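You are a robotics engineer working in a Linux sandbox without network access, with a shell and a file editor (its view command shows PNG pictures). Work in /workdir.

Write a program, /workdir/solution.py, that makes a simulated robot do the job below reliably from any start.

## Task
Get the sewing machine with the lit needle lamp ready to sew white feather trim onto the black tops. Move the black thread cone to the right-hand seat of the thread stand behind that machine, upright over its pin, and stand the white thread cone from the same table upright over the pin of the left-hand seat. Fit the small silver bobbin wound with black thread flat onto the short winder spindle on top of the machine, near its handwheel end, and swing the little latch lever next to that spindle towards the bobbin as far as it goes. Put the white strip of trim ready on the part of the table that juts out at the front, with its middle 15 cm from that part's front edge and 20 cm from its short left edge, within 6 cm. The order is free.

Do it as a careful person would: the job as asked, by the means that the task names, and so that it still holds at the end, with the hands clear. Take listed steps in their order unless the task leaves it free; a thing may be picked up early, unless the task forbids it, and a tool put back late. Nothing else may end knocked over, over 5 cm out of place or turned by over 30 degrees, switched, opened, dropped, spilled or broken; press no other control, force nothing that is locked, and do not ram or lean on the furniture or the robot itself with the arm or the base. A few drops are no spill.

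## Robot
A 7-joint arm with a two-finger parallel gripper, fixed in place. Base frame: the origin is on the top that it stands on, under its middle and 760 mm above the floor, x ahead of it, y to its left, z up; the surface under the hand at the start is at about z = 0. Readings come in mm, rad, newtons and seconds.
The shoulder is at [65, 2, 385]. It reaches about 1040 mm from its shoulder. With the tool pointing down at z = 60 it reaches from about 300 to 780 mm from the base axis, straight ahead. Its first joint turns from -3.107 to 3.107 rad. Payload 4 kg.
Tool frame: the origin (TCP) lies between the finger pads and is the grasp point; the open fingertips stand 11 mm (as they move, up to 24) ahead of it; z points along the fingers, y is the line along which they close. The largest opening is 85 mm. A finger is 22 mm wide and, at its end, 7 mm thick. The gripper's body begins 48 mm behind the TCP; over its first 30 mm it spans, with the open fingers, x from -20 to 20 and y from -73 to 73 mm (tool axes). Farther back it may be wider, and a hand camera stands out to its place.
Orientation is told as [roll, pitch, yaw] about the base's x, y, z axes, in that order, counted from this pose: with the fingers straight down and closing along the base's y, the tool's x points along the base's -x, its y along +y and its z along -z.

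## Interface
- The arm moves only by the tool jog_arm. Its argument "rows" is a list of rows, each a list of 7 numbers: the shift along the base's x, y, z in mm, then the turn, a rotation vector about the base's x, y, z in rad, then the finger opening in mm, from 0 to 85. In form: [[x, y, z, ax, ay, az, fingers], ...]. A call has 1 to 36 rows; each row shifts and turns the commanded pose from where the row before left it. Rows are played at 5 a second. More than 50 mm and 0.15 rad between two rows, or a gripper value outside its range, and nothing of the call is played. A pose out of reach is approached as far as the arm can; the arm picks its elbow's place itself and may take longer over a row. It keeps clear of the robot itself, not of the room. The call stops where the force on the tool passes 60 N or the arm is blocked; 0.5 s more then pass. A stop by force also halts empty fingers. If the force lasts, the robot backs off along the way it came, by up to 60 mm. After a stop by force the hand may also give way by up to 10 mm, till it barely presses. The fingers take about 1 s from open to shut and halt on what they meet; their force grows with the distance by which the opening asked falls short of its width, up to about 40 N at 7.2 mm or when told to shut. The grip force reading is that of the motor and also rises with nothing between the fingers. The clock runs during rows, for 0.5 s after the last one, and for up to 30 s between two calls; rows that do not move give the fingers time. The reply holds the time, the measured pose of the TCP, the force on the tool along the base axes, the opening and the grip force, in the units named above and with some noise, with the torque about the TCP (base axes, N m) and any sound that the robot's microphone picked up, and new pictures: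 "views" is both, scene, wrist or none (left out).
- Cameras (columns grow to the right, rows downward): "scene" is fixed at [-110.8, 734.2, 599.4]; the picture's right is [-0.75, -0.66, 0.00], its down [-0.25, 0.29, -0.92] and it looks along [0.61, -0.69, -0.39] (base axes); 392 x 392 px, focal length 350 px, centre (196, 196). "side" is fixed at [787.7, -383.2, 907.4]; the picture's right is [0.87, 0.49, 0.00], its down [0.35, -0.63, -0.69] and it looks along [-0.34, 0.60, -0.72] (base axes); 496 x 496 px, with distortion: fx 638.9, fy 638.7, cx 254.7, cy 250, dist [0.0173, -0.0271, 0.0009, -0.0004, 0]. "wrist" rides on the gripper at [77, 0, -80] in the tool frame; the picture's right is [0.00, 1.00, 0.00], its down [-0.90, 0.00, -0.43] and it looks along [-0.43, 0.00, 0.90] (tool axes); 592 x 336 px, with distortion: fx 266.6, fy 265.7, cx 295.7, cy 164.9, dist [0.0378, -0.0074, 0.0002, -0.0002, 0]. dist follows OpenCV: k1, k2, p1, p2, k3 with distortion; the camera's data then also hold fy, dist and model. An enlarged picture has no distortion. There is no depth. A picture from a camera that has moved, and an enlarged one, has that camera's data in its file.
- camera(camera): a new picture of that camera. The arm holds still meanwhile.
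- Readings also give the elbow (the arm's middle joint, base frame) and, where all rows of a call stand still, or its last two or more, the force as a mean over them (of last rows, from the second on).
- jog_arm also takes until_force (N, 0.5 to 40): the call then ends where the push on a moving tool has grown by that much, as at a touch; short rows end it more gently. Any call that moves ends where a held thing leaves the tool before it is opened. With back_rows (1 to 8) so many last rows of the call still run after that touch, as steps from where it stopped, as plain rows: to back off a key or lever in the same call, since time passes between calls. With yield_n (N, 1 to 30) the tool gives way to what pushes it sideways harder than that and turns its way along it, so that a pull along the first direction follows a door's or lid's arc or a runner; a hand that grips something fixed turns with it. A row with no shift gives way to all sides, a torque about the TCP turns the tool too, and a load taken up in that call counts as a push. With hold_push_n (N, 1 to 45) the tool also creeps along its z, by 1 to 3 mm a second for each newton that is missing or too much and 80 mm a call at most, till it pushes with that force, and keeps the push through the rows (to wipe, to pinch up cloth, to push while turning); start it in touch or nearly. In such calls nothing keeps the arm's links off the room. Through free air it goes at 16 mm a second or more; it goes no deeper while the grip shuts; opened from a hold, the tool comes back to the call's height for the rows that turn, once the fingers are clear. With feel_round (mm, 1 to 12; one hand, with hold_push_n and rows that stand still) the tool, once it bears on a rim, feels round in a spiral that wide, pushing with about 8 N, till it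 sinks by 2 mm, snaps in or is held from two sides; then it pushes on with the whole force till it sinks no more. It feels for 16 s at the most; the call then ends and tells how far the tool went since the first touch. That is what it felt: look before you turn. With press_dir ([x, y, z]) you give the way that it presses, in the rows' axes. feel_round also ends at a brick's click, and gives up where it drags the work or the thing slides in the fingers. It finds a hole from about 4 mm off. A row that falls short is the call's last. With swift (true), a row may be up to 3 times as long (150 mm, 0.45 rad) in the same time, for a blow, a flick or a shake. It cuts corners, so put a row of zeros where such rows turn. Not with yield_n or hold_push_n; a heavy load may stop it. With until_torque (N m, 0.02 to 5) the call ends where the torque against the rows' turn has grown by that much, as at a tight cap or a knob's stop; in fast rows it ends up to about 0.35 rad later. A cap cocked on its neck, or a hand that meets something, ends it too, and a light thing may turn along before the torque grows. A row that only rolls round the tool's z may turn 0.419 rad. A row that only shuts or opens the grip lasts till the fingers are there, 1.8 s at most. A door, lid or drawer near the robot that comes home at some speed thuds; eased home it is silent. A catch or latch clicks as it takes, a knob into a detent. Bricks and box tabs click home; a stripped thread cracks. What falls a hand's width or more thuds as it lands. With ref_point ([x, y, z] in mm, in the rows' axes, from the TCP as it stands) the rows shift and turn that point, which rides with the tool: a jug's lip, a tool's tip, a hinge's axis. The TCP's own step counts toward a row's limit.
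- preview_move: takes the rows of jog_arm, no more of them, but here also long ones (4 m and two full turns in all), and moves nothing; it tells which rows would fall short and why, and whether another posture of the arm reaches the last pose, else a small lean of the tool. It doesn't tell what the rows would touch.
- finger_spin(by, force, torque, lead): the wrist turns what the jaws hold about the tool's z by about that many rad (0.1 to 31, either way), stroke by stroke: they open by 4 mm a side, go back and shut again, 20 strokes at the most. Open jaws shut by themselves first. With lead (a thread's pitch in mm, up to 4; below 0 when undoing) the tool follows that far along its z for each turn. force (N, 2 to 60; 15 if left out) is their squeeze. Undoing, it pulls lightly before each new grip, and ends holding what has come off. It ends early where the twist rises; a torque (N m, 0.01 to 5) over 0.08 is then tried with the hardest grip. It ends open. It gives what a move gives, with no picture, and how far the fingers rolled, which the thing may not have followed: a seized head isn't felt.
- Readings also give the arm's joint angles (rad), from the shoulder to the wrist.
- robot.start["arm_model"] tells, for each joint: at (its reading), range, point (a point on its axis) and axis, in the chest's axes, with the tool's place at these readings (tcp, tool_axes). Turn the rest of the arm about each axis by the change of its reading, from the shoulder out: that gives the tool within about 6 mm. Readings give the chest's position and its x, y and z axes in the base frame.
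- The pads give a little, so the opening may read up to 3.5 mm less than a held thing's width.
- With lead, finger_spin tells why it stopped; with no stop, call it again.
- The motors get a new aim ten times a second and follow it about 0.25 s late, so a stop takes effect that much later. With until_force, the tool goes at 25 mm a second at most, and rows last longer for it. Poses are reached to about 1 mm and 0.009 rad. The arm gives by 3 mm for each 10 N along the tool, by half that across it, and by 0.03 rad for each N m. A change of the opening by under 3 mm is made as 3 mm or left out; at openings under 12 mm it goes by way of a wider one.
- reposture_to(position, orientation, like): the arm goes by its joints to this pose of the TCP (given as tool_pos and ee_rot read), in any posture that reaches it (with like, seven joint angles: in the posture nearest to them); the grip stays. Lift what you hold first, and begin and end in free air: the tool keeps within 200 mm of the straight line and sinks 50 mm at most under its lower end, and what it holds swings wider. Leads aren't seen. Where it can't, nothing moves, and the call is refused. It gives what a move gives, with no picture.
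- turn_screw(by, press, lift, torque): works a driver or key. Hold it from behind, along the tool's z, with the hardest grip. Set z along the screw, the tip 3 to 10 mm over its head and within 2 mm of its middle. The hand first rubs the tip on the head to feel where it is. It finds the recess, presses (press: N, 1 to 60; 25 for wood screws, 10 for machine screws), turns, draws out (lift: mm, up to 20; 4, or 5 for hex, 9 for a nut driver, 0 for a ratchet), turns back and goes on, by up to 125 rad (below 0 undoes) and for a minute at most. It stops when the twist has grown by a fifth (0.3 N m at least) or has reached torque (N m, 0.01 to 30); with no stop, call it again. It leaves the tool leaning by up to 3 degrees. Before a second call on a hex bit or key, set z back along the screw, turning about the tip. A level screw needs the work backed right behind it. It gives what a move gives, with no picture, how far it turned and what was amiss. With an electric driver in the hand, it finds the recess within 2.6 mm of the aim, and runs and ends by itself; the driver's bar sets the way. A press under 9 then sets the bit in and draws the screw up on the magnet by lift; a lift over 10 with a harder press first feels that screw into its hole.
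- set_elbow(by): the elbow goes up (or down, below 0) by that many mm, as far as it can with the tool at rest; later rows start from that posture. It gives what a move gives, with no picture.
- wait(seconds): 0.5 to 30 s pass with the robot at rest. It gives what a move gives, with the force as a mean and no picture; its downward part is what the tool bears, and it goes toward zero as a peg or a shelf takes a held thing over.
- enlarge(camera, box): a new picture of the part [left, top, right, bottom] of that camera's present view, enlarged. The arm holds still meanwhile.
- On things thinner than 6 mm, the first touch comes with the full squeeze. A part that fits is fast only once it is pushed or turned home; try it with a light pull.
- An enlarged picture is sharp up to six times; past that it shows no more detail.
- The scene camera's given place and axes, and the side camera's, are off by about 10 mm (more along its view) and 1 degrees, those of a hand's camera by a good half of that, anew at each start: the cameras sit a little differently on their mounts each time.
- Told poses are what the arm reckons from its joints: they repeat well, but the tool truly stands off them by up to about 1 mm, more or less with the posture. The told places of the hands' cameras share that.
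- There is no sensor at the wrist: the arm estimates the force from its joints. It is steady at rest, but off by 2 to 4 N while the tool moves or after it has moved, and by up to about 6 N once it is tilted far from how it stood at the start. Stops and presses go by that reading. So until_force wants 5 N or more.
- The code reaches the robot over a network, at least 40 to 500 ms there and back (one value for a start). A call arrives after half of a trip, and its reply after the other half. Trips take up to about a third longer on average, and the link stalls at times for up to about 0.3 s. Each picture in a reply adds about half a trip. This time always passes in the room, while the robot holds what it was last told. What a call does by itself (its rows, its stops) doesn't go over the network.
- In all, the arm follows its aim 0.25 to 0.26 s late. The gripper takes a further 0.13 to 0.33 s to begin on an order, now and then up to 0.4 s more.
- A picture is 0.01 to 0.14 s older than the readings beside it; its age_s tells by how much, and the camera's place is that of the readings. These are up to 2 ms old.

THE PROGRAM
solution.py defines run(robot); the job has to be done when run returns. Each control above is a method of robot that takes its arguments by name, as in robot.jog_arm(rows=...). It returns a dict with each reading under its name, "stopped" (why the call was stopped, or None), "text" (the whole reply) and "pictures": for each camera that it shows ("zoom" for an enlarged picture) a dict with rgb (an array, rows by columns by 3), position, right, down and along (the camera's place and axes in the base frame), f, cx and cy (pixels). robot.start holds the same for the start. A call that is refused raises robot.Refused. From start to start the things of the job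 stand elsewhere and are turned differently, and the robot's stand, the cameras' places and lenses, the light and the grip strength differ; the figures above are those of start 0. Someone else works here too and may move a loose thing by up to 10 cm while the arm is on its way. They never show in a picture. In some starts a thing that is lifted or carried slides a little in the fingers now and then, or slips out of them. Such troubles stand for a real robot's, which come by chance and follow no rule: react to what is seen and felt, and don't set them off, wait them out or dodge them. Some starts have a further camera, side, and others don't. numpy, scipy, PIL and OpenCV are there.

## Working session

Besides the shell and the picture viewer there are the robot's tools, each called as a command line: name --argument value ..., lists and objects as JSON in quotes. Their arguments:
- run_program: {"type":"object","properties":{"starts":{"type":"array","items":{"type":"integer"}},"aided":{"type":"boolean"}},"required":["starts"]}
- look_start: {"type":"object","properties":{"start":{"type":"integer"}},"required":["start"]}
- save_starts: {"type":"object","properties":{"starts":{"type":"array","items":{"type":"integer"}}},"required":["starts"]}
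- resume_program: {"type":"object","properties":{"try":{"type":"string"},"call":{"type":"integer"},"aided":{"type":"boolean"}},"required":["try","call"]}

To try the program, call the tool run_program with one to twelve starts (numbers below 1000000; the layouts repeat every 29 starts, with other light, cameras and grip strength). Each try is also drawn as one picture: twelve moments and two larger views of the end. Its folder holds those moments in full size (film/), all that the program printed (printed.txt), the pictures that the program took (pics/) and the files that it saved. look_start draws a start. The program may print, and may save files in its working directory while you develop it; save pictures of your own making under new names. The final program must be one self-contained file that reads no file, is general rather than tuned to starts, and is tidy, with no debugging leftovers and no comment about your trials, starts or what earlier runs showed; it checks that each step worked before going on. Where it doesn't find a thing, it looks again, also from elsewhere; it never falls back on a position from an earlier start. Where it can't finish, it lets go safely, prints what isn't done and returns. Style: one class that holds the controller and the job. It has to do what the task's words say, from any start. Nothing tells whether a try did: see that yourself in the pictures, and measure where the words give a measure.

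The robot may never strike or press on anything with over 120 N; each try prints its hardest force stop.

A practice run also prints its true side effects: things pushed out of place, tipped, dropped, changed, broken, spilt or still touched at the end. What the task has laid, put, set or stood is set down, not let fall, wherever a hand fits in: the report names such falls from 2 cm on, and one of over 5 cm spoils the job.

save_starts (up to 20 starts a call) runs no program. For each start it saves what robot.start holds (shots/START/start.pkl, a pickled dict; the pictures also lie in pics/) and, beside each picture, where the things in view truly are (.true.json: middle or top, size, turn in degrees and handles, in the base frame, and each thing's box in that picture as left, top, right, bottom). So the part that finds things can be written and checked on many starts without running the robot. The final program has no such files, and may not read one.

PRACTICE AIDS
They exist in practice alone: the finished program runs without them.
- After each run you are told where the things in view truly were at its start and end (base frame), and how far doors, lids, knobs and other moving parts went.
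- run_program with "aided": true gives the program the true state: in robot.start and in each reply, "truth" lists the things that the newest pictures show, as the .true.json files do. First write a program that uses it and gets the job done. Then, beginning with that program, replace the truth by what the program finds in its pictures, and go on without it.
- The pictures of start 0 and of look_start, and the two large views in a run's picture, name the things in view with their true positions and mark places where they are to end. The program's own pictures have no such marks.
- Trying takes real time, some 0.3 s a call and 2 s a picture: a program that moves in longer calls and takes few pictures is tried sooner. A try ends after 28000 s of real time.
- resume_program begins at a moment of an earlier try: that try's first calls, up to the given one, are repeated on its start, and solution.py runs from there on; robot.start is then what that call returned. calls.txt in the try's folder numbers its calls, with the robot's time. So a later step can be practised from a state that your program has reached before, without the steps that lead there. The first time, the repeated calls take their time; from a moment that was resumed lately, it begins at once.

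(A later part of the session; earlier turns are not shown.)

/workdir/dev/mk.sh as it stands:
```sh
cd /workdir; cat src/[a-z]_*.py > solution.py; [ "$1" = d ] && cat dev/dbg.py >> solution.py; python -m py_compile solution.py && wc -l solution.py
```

```bash
cd /workdir; cat src/e_job.py src/z_run.py
```

```text
    # ------------------------------------------------------------------ the workplace

    def find_table(self):
        for shift, yaw in (((0, 0, 0), HOME_YAW), ((40, 90, 30), HOME_YAW), ((-60, 60, 30), HOME_YAW - 30),
                           ((60, -60, 30), HOME_YAW + 20)):
            table = self.table_in(self.look_from(HOME + shift, yaw, -20))
            if table:
                self.facing, self.corner = table
                self.back = heading(self.facing)
                self.left = np.cross(UP, self.back)
                return True
        return False

    def find_winder(self):
        """Finds the bright disc in its dark ring on top of the machine."""
        for from_left, from_front in ((290, 340), (230, 300), (350, 300)):
            views = self.look_from_each([self.on_table(from_left + shift, from_front + shift / 2, 450)
                                         for shift in (-55, 55)], (-3, 10, 20))
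            if len(views) < 2:
                continue
            for score, guess in self.sweep_for_rings(views, self.on_table(from_left - 90, from_front + 20), 240, 1.2,
                                                     np.arange(150.0, 320.0, 6.0), (WINDER_RADIUS, 15), 2):
                if score > 0.45 and self.calibrate_on_winder(guess):
                    return True
        return False

    def calibrate_on_winder(self, guess):
        """Looks at the winder from all round; that gives both its place and the camera's true place on the hand."""
        self.mount, self.winder = np.zeros(6), guess
        sightings = []
        for turn, lean, distance, above in WINDER_VIEWS:
            yaw = yaw_of(guess) + turn
            position = self.viewpoint(self.winder, yaw, lean, distance, above)
            if not self.in_reach(position, yaw, lean):
                continue
            self.move(position, yaw, lean)
            view = self.look_closely(self.winder, 32)
            centre, radius, share = self.fit_circle(view, self.winder, WINDER_RADIUS, 14, outward=-1, contrast=0.1)
            if share > 0.5:
                span = np.linalg.norm(centre - self.lens_pose(view)[0]) * WINDER_RADIUS / radius
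                sightings.append((view, self.project(view, centre), span))
                miss = self.adjust_mount(sightings)
            elif not sightings:
                return False
        return len(sightings) >= 4 and miss < 2.0

    def adjust_mount(self, sightings):
        """Fits the mount and the winder's place to (view, pixel, distance) sightings; gives the worst miss."""
        def misses(values):
            terms = [0.4 * values[:6] / MOUNT_SPREAD]
            for view, pixel, span in sightings:
                origin, along = self.ray(view, pixel, values[:6])
                offset = values[6:] - origin
                terms += [offset - along * (offset @ along), [0.1 * (offset @ along - span)]]
            return np.concatenate(terms)

        fit = least_squares(misses, np.append(self.mount, self.winder), x_scale="jac", loss="soft_l1", f_scale=0.6)
        self.mount, self.winder = fit.x[:6], fit.x[6:]
        return np.linalg.norm(fit.fun[6:].reshape(-1, 4), axis=1).max()

    def look_at_stand(self, shifts=(-110, -210)):
        """Wide views of what stands behind the machine's handwheel end."""
        return self.look_from_each([self.winder + self.left * shift + self.back * 80 + UP * 260 for shift in shifts],
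                                   (32, 40))

    def seat_in(self, views, guess):
        """The middle of an empty seat's top near guess, or None."""
        fits = [(view, self.fit_circle(view, guess, SEAT_RADIUS, 12, contrast=0.02)) for view in views]
        sightings = [(view, self.project(view, centre)) for view, (centre, _, share) in fits if share > 0.65]
        if len(sightings) < 2:
            return None
        seat, miss = self.triangulate(sightings)
        return seat if miss < 3 and np.linalg.norm(seat - guess) < 25 else None

    def find_seats(self):
        """Finds the thread stand's two seats: raised discs side by side, empty or with a cone on them."""
        for shifts in ((-110, -210), (-50, -150), (-170, -270)):
            views = self.look_at_stand(shifts)
            rings = self.sweep_for_rings(views, self.winder + self.back * 220 + self.left * np.mean(shifts), 260, 2.5,
                                         np.arange(150.0, 380.0, 6.0), (SEAT_RADIUS,), 2)
            cones = [cone for cone in self.cones_in(views) if cone.tube[2] > 2 * TUBE_HEIGHT]
            self.last_seen.update({cone.colour: cone.tube for cone in cones})
            seats = [cone.tube - UP * TUBE_HEIGHT for cone in cones] + [ring for score, ring in rings if score > 0.55]
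            for pair in itertools.combinations(seats, 2):
                apart = np.abs(np.array([UP, self.back, self.left]) @ (pair[0] - pair[1]))
                if apart[0] < 20 and apart[1] < 70 and 2 * SEAT_RADIUS < apart[2] < 260:
                    self.seats = dict(zip(("right", "left"), sorted(pair, key=lambda seat: seat @ self.left)))
                    return True
        return False

    def table_spots(self, first=None):
        """Places to search on the table, beginning with the one given."""
        spots = [self.on_table(*spot) for spot in ((280, 140), (470, 200), (110, 150), (-20, 250))]
        return [first * FLAT] + spots if first is not None and self.is_open(first, 60) else spots

    # ------------------------------------------------------------------ the cones

    def look_at_cone(self, tube, colour):
        """Looks at a cone from the front with the hand held as it is for gripping it; gives its tube, or None."""
        self.opening = CONE_OPENING
        views = [self.look_from(self.viewpoint(tube, self.facing, CONE_LEAN, 200, 0, aside), self.facing, CONE_LEAN)
                 for aside in (-11, 11)]
        return min(self.upright_cones_in(views, colour), key=lambda other: np.linalg.norm(other - tube), default=None)

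    def find_cone(self, colour):
        """The tube of the upright cone of this colour, as seen from close by. A cone that has fallen is stood up."""
        def guesses():
            if colour in self.last_seen:
                yield self.last_seen[colour]
            for spot in self.table_spots(self.last_seen.get(colour)):
                views = self.look_down_on(spot)
                yield from (tube for tube in self.upright_cones_in(views, colour) if self.is_open(tube, 60))
                lying = self.find_lying_cone(views)
                if lying:
                    self.last_seen[colour] = self.free_place(views) + UP * TUBE_HEIGHT
                    self.stand_up(*lying, self.last_seen[colour] * FLAT)
                    yield self.last_seen[colour]
            yield from (tube for tube in self.upright_cones_in(self.look_at_stand(), colour)
                        if tube[2] > 2 * TUBE_HEIGHT)

        for guess in guesses():
            tube = self.look_at_cone(guess, colour)
            if tube is not None:
                self.last_seen[colour] = tube
                return tube
        raise RuntimeError("it is not to be seen")

    def find_lying_cone(self, views):
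        """Looks straight down on the tube ends that these views show; gives a lying cone's middle and yaw, or None."""
        lying = None
        for _, spot in [end for view in views for end in self.tube_ends_in(view)][:3]:
            for _ in range(2):
                for view in self.look_down_on(lying[0] if lying else spot, shifts=(0,)):
                    lying = self.lying_cone_in(view) or lying
            if lying:
                break
        return lying

    def free_place(self, views):
        """A place in front of the machine that these views show free."""
        spots = [spot for view in views for spot in self.dark_spots_in(view, BOBBIN_HEIGHT)]
        return max((self.on_table(from_left, 150) for from_left in (300, 250, 360)),
                   key=lambda place: min([70] + [level_distance(place, spot) for spot in spots]))

    def stand_up(self, middle, yaw, place):
        """Grips a lying cone across its body, tips it upright in the air and sets it on its foot at place."""
        grip = middle - heading(yaw) * (CONE_GRIP_HEIGHT - CONE_HEIGHT / 2)
        yaw, lean = self.first_in_reach([grip, grip + UP * 70], [(yaw + turn, lean) for turn in (0, 13, -13, 26, -26)
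                                                                 for lean in (22, 14, 7, 0)])
        self.opening = WIDE_OPEN
        self.travel(grip + UP * 70, yaw, lean)
        if self.touch(grip, force=10, step=5):
            raise RuntimeError("the fingers met something on the way down")
        self.grasp(42, 68)
        self.move(grip + UP * 70, step=25)
        self.move(place + UP * CONE_CLEARANCE, lean=0, step=25)
        self.move(place + UP * CONE_CLEARANCE, self.facing - 180)
        self.move(place + UP * CONE_CLEARANCE, lean=max(lean - LYING_CONE_TILT, -86))
        if not self.touch(place + UP * CONE_HEIGHT / 2, step=4):
            raise RuntimeError("its foot did not come down on the table")
        self.release(WIDE_OPEN)
        self.jog(self.tcp - self.axes[:, 2] * 60, step=15)
        self.move(self.tcp + UP * 120)
        self.move(place + UP * TRAVEL_HEIGHT, lean=0)

    def is_seated(self, tube, side):
        offset = tube - UP * TUBE_HEIGHT - self.seats[side]
        return np.linalg.norm(offset[:2]) < 14 and abs(offset[2]) < 8

    def measure_seat(self, side):
        """Looks at an empty seat with the hand held as it is for setting a cone down."""
        seat = self.seats[side]
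        views = [self.look_from(seat + UP * 180 - self.back * 80 + self.left * shift, self.facing, 20)
                 for shift in (-45, 45)]
        if any(self.is_seated(cone.tube, side) for cone in self.cones_in(views)):
            raise RuntimeError(f"the {side} seat is not free")
        seat = self.seat_in(views, seat)
        if seat is not None:
            self.seats[side] = seat
        self.seats_seen_free.add(side)

    def pick_cone(self, tube):
        """Grips an upright cone; gives the place of its foot."""
        foot = tube - UP * TUBE_HEIGHT
        self.move(foot + UP * CONE_CLEARANCE, self.facing, CONE_LEAN)
        view = self.look()
        if not any(level_distance(self.on_level(view, seen.pixel, tube[2]), tube) < 7 for seen in self.tubes_in(view)):
            raise RuntimeError("the cone is no longer where it was")
        if self.touch(foot + UP * CONE_GRIP_HEIGHT, force=8, step=5):
            raise RuntimeError("the fingers met something on the way down")
        self.grasp(45, 64)
        return foot

    def hang(self):
        """How far the held cone's foot is below the TCP: as it slides, the fingers close in on its taper."""
        return CONE_GRIP_HEIGHT + max(self.held - self.width, 0) / CONE_TAPER

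    def seat_cone(self, colour, side):
        if colour in self.last_seen and self.is_seated(self.last_seen[colour], side):
            self.seats_seen_free.add(side)
        if side not in self.seats_seen_free:
            self.measure_seat(side)
        tube = self.find_cone(colour)
        if self.is_seated(tube, side):
            return True
        foot, seat = self.pick_cone(tube), self.seats[side]
        clear = SEAT_PIN_HEIGHT + 25
        self.move(foot * FLAT + UP * (seat[2] + clear + CONE_GRIP_HEIGHT), step=30)
        if foot[2] > CONE_HEIGHT:
            self.move(self.tcp - self.back * POLE_DETOUR)
        for spot in (seat - self.back * POLE_DETOUR, seat):
            self.move(spot + UP * (clear + self.hang()))
        for miss in (0, -9 * self.back, 9 * self.back, 9 * self.left, -9 * self.left):
            self.move(seat + miss + UP * (SEAT_PIN_HEIGHT + 12 + self.hang()))
            if self.touch(seat + miss + UP * (self.hang() - 15), step=4) and self.tcp[2] - self.hang() < seat[2] + 9:
                break
            self.move(self.tcp * FLAT + UP * (seat[2] + clear + self.hang()))
        else:
            self.move(self.tcp - self.back * POLE_DETOUR)
            raise RuntimeError("it does not go over the pin")
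        self.release(CONE_OPENING - 4)
        self.last_seen[colour] = seat + UP * TUBE_HEIGHT
        self.move(self.tcp * FLAT + UP * (seat[2] + CONE_CLEARANCE), step=25)
        tube = self.look_at_cone(self.last_seen[colour], colour)
        return tube is not None and self.is_seated(tube, side)

    # ------------------------------------------------------------------ the bobbin and its latch

    def look_for_bobbin(self, guess):
        """What an enlarged picture shows at guess: a flat bobbin, a bobbin on its edge, both or neither."""
        view = self.look_closely(guess, 30)
        return self.bobbin_in(view, guess, 12), self.bobbin_edge_in(view, guess)

    def find_bobbin(self):
        """The bobbin as seen from straight above: its place, and the way of its axle if it stands on its edge."""
        self.opening = WIDE_OPEN
        for spot in self.table_spots(self.last_seen.get("bobbin")):
            guesses = [guess for view in self.look_down_on(spot, shifts=(0,))
                       for guess in self.dark_spots_in(view, BOBBIN_HEIGHT)[:5] if any(self.look_for_bobbin(guess))]
            for guess in guesses:
                self.look_down_on(guess, shifts=(0,))
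                flat, on_edge = self.look_for_bobbin(guess)
                if flat or on_edge:
                    self.last_seen["bobbin"] = guess
                    return on_edge or (flat.top, None)
        raise RuntimeError("it is not to be seen")

    def find_flat_bobbin(self):
        """The middle of the bobbin's top face, once it lies flat where the hand can stand upright over it."""
        for _ in range(3):
            spot, axle = self.find_bobbin()
            if axle is not None:
                self.lay_bobbin_out(spot, yaw_of(axle), 50)
            elif not self.is_open(spot, -65):
                self.lay_bobbin_out(spot, self.facing, 0)
            else:
                return spot
        raise RuntimeError("it does not lie flat on the open table")

    def grip_bobbin(self, underside):
        """Lowers the fingers to both sides of the bobbin and grips it by its rim."""
        height = BOBBIN_GRIP_HEIGHT + (self.lean - BOBBIN_LEAN) / 10
        low = self.tips_at(underside + UP * height, self.yaw, self.lean)
        for _ in range(2):
            if self.touch(low, force=8, step=4) and self.tcp[2] > low[2] + 3:
                raise RuntimeError("the fingers met something on the way down")
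        self.grasp(17, 24)

    def pick_bobbin(self, top, yaw):
        """Picks the flat bobbin up after two closer looks; gives the middle of its underside in the tool's axes."""
        self.opening = BOBBIN_OPENING
        for clearance in (50, 9):
            self.travel(self.tips_at(top + UP * clearance, yaw, BOBBIN_LEAN), yaw, BOBBIN_LEAN)
            bobbin = self.bobbin_in(self.look_closely(top, 24), top, 12)
            if not bobbin:
                raise RuntimeError("it is no longer where it was")
            self.last_seen["bobbin"] = top = bobbin.top
        self.move(self.tips_at(top + UP * 7, yaw, BOBBIN_LEAN))
        self.grip_bobbin(top - UP * BOBBIN_HEIGHT)
        grip = self.axes.T @ (top - UP * BOBBIN_HEIGHT - self.tcp)
        self.move(self.tcp + UP * 25, step=10)
        return self.bobbin_in_hand(grip)

    def pick_bobbin_off_table(self):
        grip = self.pick_bobbin(self.find_flat_bobbin(), self.facing)
        self.move(self.on_table(290, 200, self.tcp[2]), step=25)
        return grip

    def pick_bobbin_off_machine(self):
        """Picks up a bobbin that has dropped flat on the machine's top, if there is one, keeping clear of the latch."""
        self.opening = WIDE_OPEN
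        views = []
        for aside in (6, 30):
            self.travel(self.viewpoint(self.winder, self.facing, 16, 200, 15, aside), self.facing, 16)
            views.append(self.look_closely(self.winder, 70))
        rings = self.sweep_for_rings(views, self.winder, 100, 0.5, self.winder[2] + np.arange(-15.0, 12.0),
                                     (BOBBIN_HOLE_RADIUS, BOBBIN_RADIUS), 2)
        top = next((ring for score, ring in rings if score > 0.5 and level_distance(ring, self.winder) > 10), None)
        if top is None:
            return None
        end, way = self.find_latch()
        obstacles = [self.winder, *(end - way * along for along in np.linspace(0, LATCH_LENGTH, 7))]

        def clearance(yaw):
            return min(level_distance(top + heading(yaw + side) * BOBBIN_OPENING / 2, obstacle)
                       for side in (-90, 90) for obstacle in obstacles)

        yaws = sorted(self.facing + np.arange(-120.0, 50.0, 15.0), key=clearance, reverse=True)
        yaw, _ = self.first_in_reach([top + UP * 70], [(yaw, BOBBIN_LEAN) for yaw in yaws])
        return self.pick_bobbin(top, yaw)

    def lay_bobbin_out(self, spot, yaw, tilt):
        """Takes the bobbin from spot, tilts it by so much and lays it down on the open middle of the table."""
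        place = self.on_table(290, 140)
        yaw = self.facing + wrapped(yaw - self.facing, 180)
        yaw, lean = self.first_in_reach([spot, spot + UP * 150], itertools.product((yaw, yaw - 180), (STEEP_LEAN, 12)))
        self.opening = BOBBIN_OPENING
        self.travel(spot - attitude(yaw, lean)[:, 2] * 170, yaw, lean)
        self.grip_bobbin(spot * FLAT + heading(yaw) * 4)
        self.last_seen["bobbin"] = place
        self.move(self.tcp + UP * 10, step=10)
        self.move(self.tips_at(place + UP * 22, yaw, lean), step=20)
        self.move(self.tips_at(place + UP * 22, self.facing, lean - tilt), self.facing, lean - tilt)
        self.touch(self.tcp - UP * 22, step=2)
        self.release(BOBBIN_OPENING)
        self.move(self.tcp + UP * 40)

    def bobbin_in_hand(self, grip):
        """Looks at the held bobbin; gives the middle of its underside in the tool's axes."""
        guess = self.tcp + self.axes @ grip + UP * BOBBIN_HEIGHT
        bobbin = self.bobbin_in(self.look_closely(guess, 16), guess, 7)
        return self.axes.T @ (bobbin.by_size - UP * BOBBIN_HEIGHT - self.tcp) if bobbin else grip

    def bobbin_is_fitted(self):
        """Whether a bobbin's flange shows flat round the spindle and at the right height, with its thread below it."""
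        yaw, lean = self.facing, BOBBIN_LEAN + 4
        top = self.winder + UP * BOBBIN_HEIGHT
        self.travel(self.viewpoint(top, yaw, lean, 160), yaw, lean)
        view = self.look_closely(top, 24)
        centre, radius, share = self.fit_circle(view, top, BOBBIN_RADIUS, 3, contrast=0.01)
        band = centre - heading(yaw + np.arange(-40.0, 41.0, 5.0)) * radius - UP * np.arange(3.0, 7.0)[:, None, None]
        return (share > 0.7 and level_distance(centre, top) < 2.5 and abs(radius - BOBBIN_RADIUS) < 0.5
                and np.median(self.sample(view, band)[0]) < 0.33 * np.median(view.grey))

    def sight_spindle(self, home, felt):
        """Looks past the held bobbin at the winder, and corrects home: the TCP's place with the bobbin fitted.

        Till the height of home has been felt, the bobbin's size tells how far it is from the camera.
        """
        self.move(home + UP * (SPINDLE_HEIGHT + 20), step=25)
        top = self.winder + UP * BOBBIN_HEIGHT + self.tcp - home
        view = self.look_closely((top + self.winder) / 2, 28)
        bobbin = self.bobbin_in(view, top, 7)
        winder, _, share = self.fit_circle(view, self.winder, WINDER_RADIUS, 4, outward=-1, contrast=0.1)
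        if not bobbin or share < 0.5:
            return home
        return self.tcp + winder + UP * BOBBIN_HEIGHT - (bobbin.top if felt else bobbin.by_size)

    def feel_for_spindle(self, home):
        """Lowers the held bobbin onto the spindle, on which the TCP should get down to about home.

        Each place where it lands on the spindle's tip is ruled out, and the likeliest place left is tried next.
        """
        offsets = self.grid(np.zeros(3), 6, 0.2)
        odds = (2 + (offsets @ self.back) ** 2 + (offsets @ self.left / 0.6) ** 2) ** -3
        home = self.sight_spindle(home, felt=False)
        for _ in range(25):
            aim = home + offsets[np.unravel_index(cv2.GaussianBlur(odds, (0, 0), 2.5).argmax(), odds.shape)]
            self.jog(aim + UP * (SPINDLE_HEIGHT + 4))
            # Every move ends a little off by chance, so only half of the last one's miss is made up for.
            self.touch((aim + self.tcp) / 2 * FLAT + UP * (aim[2] - 6), step=1.0)
            if self.tcp[2] < home[2] + SPINDLE_HEIGHT / 2:
                return
            landed = self.tcp - UP * SPINDLE_HEIGHT
            home = self.sight_spindle(home * FLAT + landed * UP, felt=True)
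            odds[np.linalg.norm(home + offsets - landed, axis=2) < BOBBIN_PLAY] *= 0.2
        raise RuntimeError("it does not go onto the spindle")

    def fit_bobbin(self):
        grip = None
        if "bobbin" in self.last_seen and self.last_seen["bobbin"][2] > self.winder[2] / 2:
            if self.bobbin_is_fitted():
                return True
            grip = self.pick_bobbin_off_machine()
        if grip is None:
            grip = self.pick_bobbin_off_table()
        self.move(self.tcp * FLAT + UP * (self.winder[2] + 70), self.facing, step=25)
        self.last_seen["bobbin"] = self.winder
        self.feel_for_spindle(self.winder - self.axes @ grip)
        self.release(2 * BOBBIN_RADIUS + 7)
        self.move(self.tcp + UP * 50)
        return self.bobbin_is_fitted()

    def find_latch(self):
        self.opening = WIDE_OPEN
        for turn, lean in ((-200, -11), (-135, -14), (-250, -14)):
            yaw = yaw_of(self.winder) + turn
            position = self.viewpoint(self.winder, yaw, lean, 200, 25.5 + lean)
            if self.in_reach(position, yaw, lean):
                self.travel(position, yaw, lean)
                latch = self.latch_in(self.look_closely(self.winder, 55))
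                if latch:
                    return latch
        raise RuntimeError("it is not to be seen")

    def swing_latch(self):
        end, way = self.find_latch()
        if self.latch_at_rest is None:
            self.latch_at_rest = yaw_of(way)
        push = np.cross(UP, way) * np.sign(np.cross(UP, way) @ (self.winder - end))
        yaw, lean = yaw_of(push) + 3, BOBBIN_LEAN
        start = (end - way * 7 - push * 22) * FLAT + UP * (self.winder[2] + 28)
        self.fingers(0)
        self.travel(start + UP * 45, yaw, lean)
        if self.touch(start, force=8):
            raise RuntimeError("the fingers met something beside the latch")
        stopped = self.touch(start + push * 40 - way * 5, force=self.latch_force, step=1.5)
        self.latch_force = min(self.latch_force + 8, 40)
        self.jog(start)
        self.move(start + UP * 50)
        return stopped and abs(wrapped(yaw_of(self.find_latch()[1]) - self.latch_at_rest)) > 16

    # ------------------------------------------------------------------ the trim

    def find_trim(self):
        self.opening = WIDE_OPEN
        for spot in self.table_spots(self.last_seen.get("trim", self.on_table(400, 150))):
            strips = [strip for strip in map(self.trim_in, self.look_down_on(spot, shifts=(-40, 40))) if strip]
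            if strips:
                strip = max(strips, key=lambda strip: strip.length)
                self.last_seen["trim"] = strip.middle
                return strip
        raise RuntimeError("it is not to be seen")

    def press_on_trim(self, strip):
        """Sets both fingertips lightly on the strip, apart along it; gives the strip as last seen."""
        square = self.facing - 45 + wrapped(strip.yaw + 90 - self.facing + 45, 180)
        yaw, lean = self.first_in_reach([strip.spot + UP * 40], [(square + turn, lean) for turn in (0, 180, 25, -25)
                                                                 for lean in (10, 16, 22, 28, 34)])
        higher, lower = (self.look_from(strip.spot + UP * height, yaw, lean) for height in (170, 110))
        seen = self.trim_in(lower) or self.trim_in(higher)
        if not seen or level_distance(seen.spot, strip.spot) > 40:
            raise RuntimeError("it is no longer where it was")
        self.fingers(TRIM_OPENING)
        low = seen.spot - self.axes @ [FINGER_WIDTH / 2, 0, self.tip_length()]
        self.move(low + UP * 15)
        if not self.touch(low - UP * 8, step=2):
            raise RuntimeError("the fingers did not come down on it")
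        return seen

    def lay_trim(self):
        """Slides the trim over the table to its place, and turns it to lie along the front edge."""
        goal, halfway = self.on_table(*TRIM_PLACE), self.on_table(TRIM_PLACE[0] + 100, TRIM_PLACE[1])
        strip = self.find_trim()
        if level_distance(strip.middle, goal) < TRIM_TOLERANCE:
            return True
        strip = self.press_on_trim(strip)
        grip = self.axes.T @ (strip.middle - self.tcp)
        stages = [(goal, self.facing)]
        if (halfway - strip.middle) @ self.left > 100:
            stages[:0] = [(strip.middle + self.left * 60 - self.back * 20, self.yaw), (halfway, self.yaw)]
        for spot, yaw in stages:
            self.jog((spot - attitude(yaw, self.lean) @ grip) * FLAT + self.tcp * UP, yaw, step=12,
                     hold_push_n=TRIM_PUSH, press_dir=[0, 0, -1])
        self.last_seen["trim"] = goal
        self.move(self.tcp + UP * 60)
        return level_distance(self.find_trim().middle, goal) < TRIM_TOLERANCE

    # ------------------------------------------------------------------ the whole job

    def clear_hand(self):
        """Takes what the hand still holds back the way it came and sets it down; opens the hand and lifts it away."""
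        if self.held is not None:
            self.held = None
            for pose in self.trail[:0:-1]:
                self.jog(*pose, step=25)
            self.touch(self.trail[0][0] - UP * 15)
        self.yaw, self.lean = self.angles[0], -self.angles[1]
        self.fingers(min(self.width + 12, WIDE_OPEN))
        self.jog(self.tcp + UP * 80, step=25)
        self.fingers(WIDE_OPEN)

    def attempt(self, name, step, tries=5):
        """Runs a step until it reports success; each new try begins with an empty hand and a fresh look."""
        for _ in range(tries):
            try:
                if abs(self.joints[2]) > 0.9 or abs(self.joints[4]) > 1.6:
                    self.take_posture()
                if step():
                    return True
                print(f"{name}: not yet as it should be")
            except (RuntimeError, ValueError, self.robot.Refused) as trouble:
                print(f"{name}: {trouble}")
                self.clear_hand()
        return False

    def run(self):
        self.take_posture()
        for name, step in (("the table", self.find_table), ("the winder", self.find_winder),
                           ("the table's corner", self.find_table), ("the thread stand", self.find_seats)):
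            if not self.attempt(f"finding {name}", step, 2):
                print(f"Nothing is done: {name} was not found.")
                return
        steps = (("the black cone", lambda: self.seat_cone("black", "right")),
                 ("the white cone", lambda: self.seat_cone("white", "left")),
                 ("the bobbin", self.fit_bobbin), ("the latch", self.swing_latch), ("the trim", self.lay_trim))
        undone = [name for name, step in steps if not self.attempt(name, step)]
        print("Not done: " + ", ".join(undone) + "." if undone else "The machine is ready.")


def run(robot):
    Job(robot).run()
```

```bash
cd /workdir; cat dev/dbg.py; cat dev/land.py; sh dev/mk.sh d
```

```text
# ---- development wrapper
import pickle, sys, traceback
class Dbg(Job):
    def __init__(s,robot):
        s.log=[]; s.lines=[]; s.truth=None; s.clock=0; s.ctx=''
        super().__init__(robot)
    def say(s,*a):
        s.lines.append(f'{s.clock:6.1f} '+' '.join(str(np.round(x,1)) if isinstance(x,(np.ndarray,float)) else str(x) for x in a))
    def read(s,reply):
        s.clock=reply.get('clock',0); s.reply=reply
        st=reply.get('stopped'); who=[f.name for f in traceback.extract_stack()[:-1] if f.name not in('jog','read','<module>','run','attempt','wrapped_')][-2:]
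        tr=[(t['name'][:6],t['centre'],t.get('tilt')) for t in reply.get('truth') or [] if t['name'] in('thread cone','bobbin','feather trim') and np.linalg.norm(np.subtract(t['centre'],reply['tool_pos']))<140]
        s.say('  .',*who,reply['tool_pos'],'w',reply['gripper_width'],(st or '')[:70],reply.get('heard') or '',('F',np.round(reply['ft_force']).tolist()) if np.linalg.norm(reply['ft_force'])>7 else '',tr or '','q',' '.join('%.1f'%x for x in reply['joint angles']))
        super().read(reply)
    def as_view(s,p):
        v=super().as_view(p); who=[f.name for f in traceback.extract_stack()[:-1] if f.name not in('look','look_from','<module>','run','attempt','wrapped_','look_closely','guesses')][-1]
        s.log.append(dict(tag=who,pic=dict(p),w=s.width,mount=s.mount.copy(),tcp=s.tcp,axes=s.axes,clock=s.clock,state={k:getattr(s,k,None) for k in('corner','back','left','facing','winder')}))
        s.say('PIC',len(s.log)-1,who); v.index=len(s.log)-1; return v
def _wrap(name):
    def wrapped_(s,*a,**k):
        r=getattr(Job,name)(s,*a,**k)
        def f(x):
            if isinstance(x,(list,tuple)): return [f(y) for y in x]
            if isinstance(x,SimpleNamespace): return {k:f(v) for k,v in vars(x).items()} if not hasattr(x,'rgb') else x.index
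            return np.round(x,2).tolist() if isinstance(x,(np.ndarray,float)) else x
        s.say('=',name,f(r)); return r
    setattr(Dbg,name,wrapped_)
for _n in [n for n in vars(Job) if n.endswith('_in') and n not in('tubes_in',) or n in('sweep_for_rings','adjust_mount','bobbin_is_fitted','bobbin_in_hand')]: _wrap(_n)
def run(robot):
    J=Dbg(robot); t=__import__('time').process_time()
    try: J.run()
    finally:
        J.say('mount',J.mount[:3],np.degrees(J.mount[3:]),'winder',J.winder,'seats',{k:np.round(v,1).tolist() for k,v in J.seats.items()})
        open('log.txt','w').write('\n'.join(J.lines)+'\n'); pickle.dump(J.log,open('log.pkl','wb'))
        print(J.lines[-1],'cpu',round(__import__('time').process_time()-t))
import sys,re,glob,numpy as np
back=np.array([1,-1,0])/2**.5; left=np.array([1,1,0])/2**.5
for f in sorted(sum([glob.glob(f'/workdir/runs/{a}*/log.txt') for a in sys.argv[1:]],[])):
    L=open(f).read().splitlines(); P=[];G=[]
    for l in L:
        if 'feel_for_spindle touch' in l: P.append(eval(re.search(r'\[[^\]]*\]',l).group()))
        if '= bobbin_in_hand' in l: G.append(eval(l.split('bobbin_in_hand')[1]))
    if P:
        P=np.array(P); d=P[-1]-P[0]
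        print(f.split('/')[-2],len(P)-1,'back %.1f left %.1f dz %.1f'%(d@back,d@left,d[2]),G[-2:])
1152 solution.py
```

run_program --starts '[125,126,127,128,129,130,131,132,133,134,135,136]' --aided true

```text
start 125: the program ran to its end; ended at 210 s after 154 calls; force stops 0; side effects: none; picture: runs/053_start125/film.png
truly, at the start (base frame, mm): thread cone middle [725.0, 32.0, 318.0], turned -135.0 degrees; thread stand second seat top [583.0, -67.0, 260.0], turned -135.0 degrees; thread cone middle [372.0, 249.0, 58.0], turned -24.0 degrees; thread stand first seat top [725.0, 32.0, 260.0], turned -135.0 degrees; bobbin middle [343.0, 401.0, 5.0], turned -106.0 degrees; winder spindle top [647.0, 272.0, 226.0], turned -135.0 degrees; bobbin winder latch middle [629.0, 248.0, 233.0], turned to 0.0 degrees (shut 0.0, open 26.0); feather trim middle [212.0, 141.0, 1.0], its own corners [[114.0, 222.0, 1.0], [296.0, 46.0, 2.0], [315.0, 70.0, 1.0], [137.0, 241.0, 1.0]], 100% lying open; sewing table front strip top [134.0, 120.0, 0.0], turned -135.0 degrees; power switch middle [561.0, 277.0, 176.0], turned to 14.0 degrees (shut -14.0, open 14.0); needle lamp button middle [585.0, 300.0, 176.0], slid to -0.0 (shut 0.0, open 3.0); winder spindle middle [647.0, 272.0, 225.0], turned to 0.0 degrees (shut 0.0, open 360.0); sew button middle [606.0, 321.0, 176.0], slid to -0.0 (shut 0.0, open 3.0)
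truly, at the end (base frame, mm): thread cone middle [583.0, -69.0, 318.0], turned -135.0 degrees; thread stand second seat top [583.0, -67.0, 260.0], turned -135.0 degrees; thread cone middle [727.0, 29.0, 318.0], turned -24.0 degrees; thread stand first seat top [725.0, 32.0, 260.0], turned -135.0 degrees; bobbin middle [647.0, 273.0, 231.0], turned -113.0 degrees; winder spindle top [647.0, 272.0, 226.0], turned -135.0 degrees; bobbin winder latch middle [635.0, 251.0, 233.0], turned to 26.0 degrees (shut 0.0, open 26.0); feather trim middle [458.0, 413.0, 1.0], its own corners [[369.0, 326.0, 1.0], [567.0, 471.0, 1.0], [550.0, 496.0, 1.0], [352.0, 351.0, 1.0]], 100% lying open; sewing table front strip top [134.0, 120.0, 0.0], turned -135.0 degrees; sew button middle [606.0, 321.0, 176.0], slid to -0.0 (shut 0.0, open 3.0); needle lamp button middle [585.0, 300.0, 176.0], slid to -0.0 (shut 0.0, open 3.0); power switch middle [561.0, 277.0, 176.0], turned to 14.0 degrees (shut -14.0, open 14.0); winder spindle middle [647.0, 272.0, 225.0], turned to -0.0 degrees (shut 0.0, open 360.0); stitch length dial middle [582.0, 295.0, 98.0], turned to 0.0 degrees (shut -90.0, open 90.0); pre-tension knob middle [760.0, 462.0, 188.0], turned to 90.0 degrees (shut 0.0, open 180.0); handwheel middle [547.0, 172.0, 150.0], turned to 0.0 degrees (shut 0.0, open 360.0)
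truly, parts that move: bobbin winder latch turns from 0 (shut) to 26 (open) degrees: 0 at the start, 0 to 26 on the way, 26 at the end; power switch turns from -14 (shut) to 14 (open) degrees: 14 at the start, 14 to 14 on the way, 14 at the end; needle lamp button slides from 0 (shut) to 3 (open) mm: -0 at the start, -0 to -0 on the way, -0 at the end; winder spindle turns from 0 (shut) to 360 (open) degrees: 0 at the start, -0.1 to 0 on the way, -0 at the end; sew button slides from 0 (shut) to 3 (open) mm: -0 at the start, -0 to -0 on the way, -0 at the end; handwheel turns from 0 (shut) to 360 (open) degrees: 0 at the start, 0 to 0 on the way, 0 at the end; stitch length dial turns from -90 (shut) to 90 (open) degrees: 0 at the start, 0 to 0 on the way, 0 at the end; pre-tension knob turns from 0 (shut) to 180 (open) degrees: 90 at the start, 90 to 90 on the way, 90 at the end
The machine is ready.
 209.7 mount [-4.6 -2.1  1.3] [ 0.1 -0.2  0.1] winder [646.8 271.8 226.2] seats {'right': [582.8, -68.1, 259.2], 'left': [725.0, 30.7, 258.6]} cpu 10

start 126: the program ran to its end; ended at 245 s after 176 calls; force stops 0; side effects: none; picture: runs/053_start126/film.png
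truly, at the start (base frame, mm): thread cone middle [725.0, 32.0, 318.0], turned -135.0 degrees; thread stand second seat top [583.0, -67.0, 260.0], turned -135.0 degrees; thread cone middle [403.0, 269.0, 58.0], turned -42.0 degrees; bobbin middle [448.0, 314.0, 5.0], turned 131.0 degrees; winder spindle top [647.0, 272.0, 226.0], turned -135.0 degrees; bobbin winder latch middle [629.0, 248.0, 233.0], turned to 0.0 degrees (shut 0.0, open 26.0); feather trim middle [212.0, 141.0, 1.0], its own corners [[114.0, 222.0, 1.0], [296.0, 46.0, 2.0], [315.0, 70.0, 1.0], [137.0, 241.0, 1.0]], 100% lying open; sewing table front strip top [134.0, 120.0, 0.0], turned -135.0 degrees; power switch middle [561.0, 277.0, 176.0], turned to 14.0 degrees (shut -14.0, open 14.0); needle lamp button middle [585.0, 300.0, 176.0], slid to -0.0 (shut 0.0, open 3.0); winder spindle middle [647.0, 272.0, 225.0], turned to 0.0 degrees (shut 0.0, open 360.0); sew button middle [606.0, 321.0, 176.0], slid to -0.0 (shut 0.0, open 3.0); handwheel middle [547.0, 172.0, 150.0], turned to 0.0 degrees (shut 0.0, open 360.0)
truly, at the end (base frame, mm): thread cone middle [584.0, -66.0, 318.0], turned -136.0 degrees; thread stand second seat top [583.0, -67.0, 260.0], turned -135.0 degrees; thread cone middle [727.0, 31.0, 318.0], turned -42.0 degrees; bobbin middle [648.0, 272.0, 231.0], turned 7.0 degrees; winder spindle top [647.0, 272.0, 226.0], turned -135.0 degrees; bobbin winder latch middle [635.0, 251.0, 233.0], turned to 26.0 degrees (shut 0.0, open 26.0); feather trim middle [459.0, 416.0, 1.0], its own corners [[369.0, 329.0, 1.0], [566.0, 481.0, 1.0], [547.0, 504.0, 1.0], [352.0, 355.0, 1.0]], 100% lying open; sewing table front strip top [134.0, 120.0, 0.0], turned -135.0 degrees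; sew button middle [606.0, 321.0, 176.0], slid to -0.0 (shut 0.0, open 3.0); needle lamp button middle [585.0, 300.0, 176.0], slid to -0.0 (shut 0.0, open 3.0); power switch middle [561.0, 277.0, 176.0], turned to 14.0 degrees (shut -14.0, open 14.0); winder spindle middle [647.0, 272.0, 225.0], turned to 0.2 degrees (shut 0.0, open 360.0); stitch length dial middle [582.0, 295.0, 98.0], turned to 0.0 degrees (shut -90.0, open 90.0); pre-tension knob middle [760.0, 462.0, 188.0], turned to 90.0 degrees (shut 0.0, open 180.0); handwheel middle [547.0, 172.0, 150.0], turned to 0.0 degrees (shut 0.0, open 360.0); reverse lever middle [552.0, 297.0, 56.0], turned to -0.0 degrees (shut 0.0, open 24.0)
truly, parts that move: bobbin winder latch turns from 0 (shut) to 26 (open) degrees: 0 at the start, 0 to 26 on the way, 26 at the end; power switch turns from -14 (shut) to 14 (open) degrees: 14 at the start, 14 to 14 on the way, 14 at the end; needle lamp button slides from 0 (shut) to 3 (open) mm: -0 at the start, -0 to -0 on the way, -0 at the end; winder spindle turns from 0 (shut) to 360 (open) degrees: 0 at the start, 0 to 0.3 on the way, 0.2 at the end; sew button slides from 0 (shut) to 3 (open) mm: -0 at the start, -0 to -0 on the way, -0 at the end; handwheel turns from 0 (shut) to 360 (open) degrees: 0 at the start, 0 to 0 on the way, 0 at the end; stitch length dial turns from -90 (shut) to 90 (open) degrees: 0 at the start, 0 to 0 on the way, 0 at the end; pre-tension knob turns from 0 (shut) to 180 (open) degrees: 90 at the start, 90 to 90 on the way, 90 at the end
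the bobbin: it is no longer where it was
The machine is ready.
 244.8 mount [  6.5  -3.1 -12.4] [ 0.5 -0.6  0.3] winder [646.9 273.7 226.8] seats {'right': [582.7, -65.1, 261.1], 'left': [724.8, 33.4, 260.0]} cpu 13

start 127: the program ran to its end; ended at 235 s after 164 calls; force stops 0; side effects: none; picture: runs/053_start127/film.png
truly, at the start (base frame, mm): thread cone middle [760.0, 67.0, 318.0], turned -135.0 degrees; thread stand second seat top [619.0, -32.0, 260.0], turned -135.0 degrees; thread cone middle [326.0, 377.0, 58.0], turned -152.0 degrees; thread stand first seat top [760.0, 67.0, 260.0], turned -135.0 degrees; bobbin middle [423.0, 399.0, 5.0], turned -75.0 degrees; winder spindle top [682.0, 308.0, 226.0], turned -135.0 degrees; bobbin winder latch middle [664.0, 283.0, 233.0], turned to 0.0 degrees (shut 0.0, open 26.0); feather trim middle [247.0, 177.0, 1.0], its own corners [[149.0, 257.0, 1.0], [332.0, 82.0, 2.0], [350.0, 106.0, 1.0], [172.0, 276.0, 1.0]], 100% lying open; sewing table front strip top [170.0, 156.0, 0.0], turned -135.0 degrees; handwheel middle [582.0, 207.0, 150.0], turned to 0.0 degrees (shut 0.0, open 360.0); power switch middle [596.0, 312.0, 176.0], turned to 14.0 degrees (shut -14.0, open 14.0); winder spindle middle [682.0, 308.0, 225.0], turned to 0.0 degrees (shut 0.0, open 360.0)
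truly, at the end (base frame, mm): thread cone middle [618.0, -34.0, 318.0], turned -135.0 degrees; thread stand second seat top [619.0, -32.0, 260.0], turned -135.0 degrees; thread cone middle [760.0, 65.0, 318.0], turned -152.0 degrees; thread stand first seat top [760.0, 67.0, 260.0], turned -135.0 degrees; bobbin middle [682.0, 307.0, 231.0], turned -66.0 degrees; winder spindle top [682.0, 308.0, 226.0], turned -135.0 degrees; bobbin winder latch middle [670.0, 286.0, 233.0], turned to 26.0 degrees (shut 0.0, open 26.0); feather trim middle [491.0, 448.0, 1.0], its own corners [[406.0, 354.0, 1.0], [591.0, 525.0, 1.0], [569.0, 545.0, 1.0], [388.0, 377.0, 1.0]], 100% lying open; sewing table front strip top [170.0, 156.0, 0.0], turned -135.0 degrees; power switch middle [596.0, 312.0, 176.0], turned to 14.0 degrees (shut -14.0, open 14.0); needle lamp button middle [621.0, 335.0, 176.0], slid to -0.0 (shut 0.0, open 3.0); sew button middle [641.0, 356.0, 176.0], slid to -0.0 (shut 0.0, open 3.0); winder spindle middle [682.0, 308.0, 225.0], turned to 5.6 degrees (shut 0.0, open 360.0); handwheel middle [582.0, 207.0, 150.0], turned to 0.0 degrees (shut 0.0, open 360.0); stitch length dial middle [617.0, 331.0, 98.0], turned to 0.0 degrees (shut -90.0, open 90.0); reverse lever middle [588.0, 332.0, 56.0], turned to -0.0 degrees (shut 0.0, open 24.0)
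truly, parts that move: bobbin winder latch turns from 0 (shut) to 26 (open) degrees: 0 at the start, 0 to 26 on the way, 26 at the end; handwheel turns from 0 (shut) to 360 (open) degrees: 0 at the start, 0 to 0 on the way, 0 at the end; power switch turns from -14 (shut) to 14 (open) degrees: 14 at the start, 14 to 14 on the way, 14 at the end; winder spindle turns from 0 (shut) to 360 (open) degrees: 0 at the start, 0 to 5.6 on the way, 5.6 at the end; needle lamp button slides from 0 (shut) to 3 (open) mm: -0 at the start, -0 to -0 on the way, -0 at the end; sew button slides from 0 (shut) to 3 (open) mm: -0 at the start, -0 to -0 on the way, -0 at the end; stitch length dial turns from -90 (shut) to 90 (open) degrees: 0 at the start, 0 to 0 on the way, 0 at the end; pre-tension knob turns from 0 (shut) to 180 (open) degrees: 90 at the start, 90 to 90 on the way, 90 at the end
finding the winder: the hand did not get to [601. 309. 423.] (stopped in row 2: the arm was blocked; the commanded pose is now the measured one)
The machine is ready.
 234.4 mount [2.1 3.6 2. ] [ 0.1 -0.8 -0. ] winder [681.8 306.2 227. ] seats {'right': [618.1, -33.7, 260.0], 'left': [759.7, 65.8, 260.0]} cpu 11

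start 128: the program ran to its end; ended at 229 s after 158 calls; force stops 0; side effects: none; picture: runs/053_start128/film.png
truly, at the start (base frame, mm): thread cone middle [689.0, -3.0, 318.0], turned -135.0 degrees; thread stand second seat top [548.0, -102.0, 260.0], turned -135.0 degrees; thread cone middle [242.0, 315.0, 58.0], turned -76.0 degrees; thread stand first seat top [689.0, -3.0, 260.0], turned -135.0 degrees; bobbin middle [356.0, 363.0, 5.0], turned 18.0 degrees; winder spindle top [612.0, 237.0, 226.0], turned -135.0 degrees; bobbin winder latch middle [593.0, 212.0, 233.0], turned to 0.0 degrees (shut 0.0, open 26.0); feather trim middle [177.0, 106.0, 1.0], its own corners [[78.0, 186.0, 1.0], [261.0, 11.0, 2.0], [279.0, 35.0, 1.0], [101.0, 206.0, 1.0]], 100% lying open; sewing table front strip top [99.0, 85.0, 0.0], turned -135.0 degrees; handwheel middle [511.0, 137.0, 150.0], turned to 0.0 degrees (shut 0.0, open 360.0)
truly, at the end (base frame, mm): thread cone middle [546.0, -102.0, 318.0], turned -135.0 degrees; thread stand second seat top [548.0, -102.0, 260.0], turned -135.0 degrees; thread cone middle [689.0, -6.0, 318.0], turned -75.0 degrees; thread stand first seat top [689.0, -3.0, 260.0], turned -135.0 degrees; bobbin middle [612.0, 237.0, 231.0], turned 22.0 degrees; winder spindle top [612.0, 237.0, 226.0], turned -135.0 degrees; bobbin winder latch middle [600.0, 215.0, 233.0], turned to 26.0 degrees (shut 0.0, open 26.0); feather trim middle [424.0, 375.0, 1.0], its own corners [[333.0, 290.0, 1.0], [533.0, 435.0, 1.0], [516.0, 459.0, 1.0], [316.0, 315.0, 1.0]], 100% lying open; sewing table front strip top [99.0, 85.0, 0.0], turned -135.0 degrees; sew button middle [570.0, 285.0, 176.0], slid to -0.0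 (shut 0.0, open 3.0); needle lamp button middle [550.0, 265.0, 176.0], slid to -0.0 (shut 0.0, open 3.0); power switch middle [525.0, 242.0, 176.0], turned to 14.0 degrees (shut -14.0, open 14.0); winder spindle middle [612.0, 237.0, 225.0], turned to 17.0 degrees (shut 0.0, open 360.0); stitch length dial middle [546.0, 260.0, 98.0], turned to 0.0 degrees (shut -90.0, open 90.0); pre-tension knob middle [725.0, 426.0, 188.0], turned to 90.0 degrees (shut 0.0, open 180.0); handwheel middle [511.0, 137.0, 150.0], turned to 0.0 degrees (shut 0.0, open 360.0)
truly, parts that move: bobbin winder latch turns from 0 (shut) to 26 (open) degrees: 0 at the start, 0 to 26 on the way, 26 at the end; handwheel turns from 0 (shut) to 360 (open) degrees: 0 at the start, 0 to 0 on the way, 0 at the end; winder spindle turns from 0 (shut) to 360 (open) degrees: 0 at the start, 0 to 17 on the way, 17 at the end; power switch turns from -14 (shut) to 14 (open) degrees: 14 at the start, 14 to 14 on the way, 14 at the end; needle lamp button slides from 0 (shut) to 3 (open) mm: -0 at the start, -0 to -0 on the way, -0 at the end; sew button slides from 0 (shut) to 3 (open) mm: -0 at the start, -0 to -0 on the way, -0 at the end; stitch length dial turns from -90 (shut) to 90 (open) degrees: 0 at the start, 0 to 0 on the way, 0 at the end; pre-tension knob turns from 0 (shut) to 180 (open) degrees: 90 at the start, 90 to 90 on the way, 90 at the end
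The machine is ready.
 229.1 mount [ 3.4 -2.   3.3] [ 0.  -0.   0.2] winder [611.  236.7 226.4] seats {'right': [546.8, -103.4, 259.9], 'left': [689.1, -4.9, 258.6]} cpu 10

start 129: the program ran to its end; ended at 228 s after 153 calls; force stops 0; side effects: none; picture: runs/053_start129/film.png
truly, at the start (base frame, mm): thread cone middle [760.0, 67.0, 318.0], turned -135.0 degrees; thread stand second seat top [619.0, -32.0, 260.0], turned -135.0 degrees; thread cone middle [407.0, 343.0, 58.0], turned 3.0 degrees; thread stand first seat top [760.0, 67.0, 260.0], turned -135.0 degrees; bobbin middle [493.0, 391.0, 5.0], turned 124.0 degrees; winder spindle top [682.0, 308.0, 226.0], turned -135.0 degrees; bobbin winder latch middle [664.0, 283.0, 233.0], turned to 0.0 degrees (shut 0.0, open 26.0); feather trim middle [248.0, 177.0, 1.0], its own corners [[149.0, 257.0, 1.0], [332.0, 82.0, 2.0], [350.0, 105.0, 1.0], [172.0, 276.0, 1.0]], 100% lying open; sewing table front strip top [170.0, 156.0, 0.0], turned -135.0 degrees
truly, at the end (base frame, mm): thread cone middle [620.0, -33.0, 318.0], turned -135.0 degrees; thread stand second seat top [619.0, -32.0, 260.0], turned -135.0 degrees; thread cone middle [761.0, 68.0, 318.0], turned 3.0 degrees; thread stand first seat top [760.0, 67.0, 260.0], turned -135.0 degrees; bobbin middle [682.0, 308.0, 231.0], turned 122.0 degrees; winder spindle top [682.0, 308.0, 226.0], turned -135.0 degrees; bobbin winder latch middle [670.0, 286.0, 233.0], turned to 26.0 degrees (shut 0.0, open 26.0); feather trim middle [492.0, 452.0, 1.0], its own corners [[407.0, 359.0, 1.0], [593.0, 530.0, 1.0], [571.0, 550.0, 1.0], [389.0, 383.0, 1.0]], 100% lying open; sewing table front strip top [170.0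, 156.0, 0.0], turned -135.0 degrees; power switch middle [596.0, 312.0, 176.0], turned to 14.0 degrees (shut -14.0, open 14.0); needle lamp button middle [621.0, 335.0, 176.0], slid to -0.0 (shut 0.0, open 3.0); sew button middle [641.0, 356.0, 176.0], slid to -0.0 (shut 0.0, open 3.0); winder spindle middle [682.0, 308.0, 225.0], turned to -0.2 degrees (shut 0.0, open 360.0); handwheel middle [582.0, 207.0, 150.0], turned to 0.0 degrees (shut 0.0, open 360.0); stitch length dial middle [617.0, 331.0, 98.0], turned to 0.0 degrees (shut -90.0, open 90.0); reverse lever middle [588.0, 332.0, 56.0], turned to -0.0 degrees (shut 0.0, open 24.0)
truly, parts that move: bobbin winder latch turns from 0 (shut) to 26 (open) degrees: 0 at the start, 0 to 26 on the way, 26 at the end; handwheel turns from 0 (shut) to 360 (open) degrees: 0 at the start, 0 to 0 on the way, 0 at the end; power switch turns from -14 (shut) to 14 (open) degrees: 14 at the start, 14 to 14 on the way, 14 at the end; winder spindle turns from 0 (shut) to 360 (open) degrees: 0 at the start, -0.2 to 0 on the way, -0.2 at the end; needle lamp button slides from 0 (shut) to 3 (open) mm: -0 at the start, -0 to -0 on the way, -0 at the end; sew button slides from 0 (shut) to 3 (open) mm: -0 at the start, -0 to -0 on the way, -0 at the end; stitch length dial turns from -90 (shut) to 90 (open) degrees: 0 at the start, 0 to 0 on the way, 0 at the end; reverse lever turns from 0 (shut) to 24 (open) degrees: -0 at the start, -0 to -0 on the way, -0 at the end
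The machine is ready.
 228.0 mount [ 5.8 -5.5  2.1] [-0.   0.5  0.3] winder [682.2 309.2 226.2] seats {'right': [620.2, -31.2, 257.9], 'left': [760.2, 69.3, 259.9]} cpu 10

start 130: the program ran to its end; ended at 240 s after 154 calls; force stops 0; side effects: none; picture: runs/053_start130/film.png
truly, at the start (base frame, mm): thread cone middle [725.0, 32.0, 318.0], turned -135.0 degrees; thread stand second seat top [583.0, -67.0, 260.0], turned -135.0 degrees; thread cone middle [365.0, 289.0, 58.0], turned 7.0 degrees; thread stand first seat top [725.0, 32.0, 260.0], turned -135.0 degrees; bobbin middle [387.0, 429.0, 5.0], turned 102.0 degrees; winder spindle top [647.0, 272.0, 226.0], turned -135.0 degrees; bobbin winder latch middle [629.0, 248.0, 233.0], turned to 0.0 degrees (shut 0.0, open 26.0); feather trim middle [212.0, 141.0, 1.0], its own corners [[114.0, 222.0, 1.0], [296.0, 46.0, 2.0], [315.0, 70.0, 1.0], [137.0, 241.0, 1.0]], 100% lying open; sewing table front strip top [134.0, 120.0, 0.0], turned -135.0 degrees
truly, at the end (base frame, mm): thread cone middle [585.0, -69.0, 318.0], turned -135.0 degrees; thread stand second seat top [583.0, -67.0, 260.0], turned -135.0 degrees; thread cone middle [725.0, 30.0, 318.0], turned 8.0 degrees; thread stand first seat top [725.0, 32.0, 260.0], turned -135.0 degrees; bobbin middle [647.0, 272.0, 231.0], turned 102.0 degrees; winder spindle top [647.0, 272.0, 226.0], turned -135.0 degrees; bobbin winder latch middle [635.0, 251.0, 233.0], turned to 26.0 degrees (shut 0.0, open 26.0); feather trim middle [454.0, 412.0, 1.0], its own corners [[369.0, 319.0, 1.0], [555.0, 489.0, 1.0], [532.0, 509.0, 1.0], [351.0, 343.0, 1.0]], 100% lying open; sewing table front strip top [134.0, 120.0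, 0.0], turned -135.0 degrees; sew button middle [606.0, 321.0, 176.0], slid to -0.0 (shut 0.0, open 3.0); needle lamp button middle [585.0, 300.0, 176.0], slid to -0.0 (shut 0.0, open 3.0); power switch middle [561.0, 277.0, 176.0], turned to 14.0 degrees (shut -14.0, open 14.0); winder spindle middle [647.0, 272.0, 225.0], turned to -6.8 degrees (shut 0.0, open 360.0); stitch length dial middle [582.0, 295.0, 98.0], turned to 0.0 degrees (shut -90.0, open 90.0); pre-tension knob middle [760.0, 462.0, 188.0], turned to 90.0 degrees (shut 0.0, open 180.0); handwheel middle [547.0, 172.0, 150.0], turned to 0.0 degrees (shut 0.0, open 360.0)
truly, parts that move: bobbin winder latch turns from 0 (shut) to 26 (open) degrees: 0 at the start, 0 to 26 on the way, 26 at the end; power switch turns from -14 (shut) to 14 (open) degrees: 14 at the start, 14 to 14 on the way, 14 at the end; winder spindle turns from 0 (shut) to 360 (open) degrees: 0 at the start, -6.9 to 0 on the way, -6.8 at the end; needle lamp button slides from 0 (shut) to 3 (open) mm: -0 at the start, -0 to -0 on the way, -0 at the end; handwheel turns from 0 (shut) to 360 (open) degrees: 0 at the start, 0 to 0 on the way, 0 at the end; sew button slides from 0 (shut) to 3 (open) mm: -0 at the start, -0 to -0 on the way, -0 at the end; stitch length dial turns from -90 (shut) to 90 (open) degrees: 0 at the start, 0 to 0 on the way, 0 at the end; pre-tension knob turns from 0 (shut) to 180 (open) degrees: 90 at the start, 90 to 90 on the way, 90 at the end
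The machine is ready.
 239.6 mount [-0.4 -3.5  1.7] [-0.7  0.1  0.2] winder [647.5 272.5 226.5] seats {'right': [583.3, -66.6, 260.8], 'left': [724.8, 32.7, 260.5]} cpu 10

start 131: the program ran to its end; ended at 220 s after 154 calls; force stops 0; side effects: none; picture: runs/053_start131/film.png
truly, at the start (base frame, mm): thread cone middle [725.0, 32.0, 318.0], turned -135.0 degrees; thread stand second seat top [583.0, -67.0, 260.0], turned -135.0 degrees; thread cone middle [405.0, 301.0, 58.0], turned 109.0 degrees; thread stand first seat top [725.0, 32.0, 260.0], turned -135.0 degrees; bobbin middle [427.0, 403.0, 5.0], turned -92.0 degrees; winder spindle top [647.0, 272.0, 226.0], turned -135.0 degrees; bobbin winder latch middle [629.0, 248.0, 233.0], turned to 0.0 degrees (shut 0.0, open 26.0); feather trim middle [212.0, 141.0, 1.0], its own corners [[114.0, 222.0, 1.0], [296.0, 46.0, 2.0], [315.0, 70.0, 1.0], [137.0, 241.0, 1.0]], 100% lying open; sewing table front strip top [134.0, 120.0, 0.0], turned -135.0 degrees
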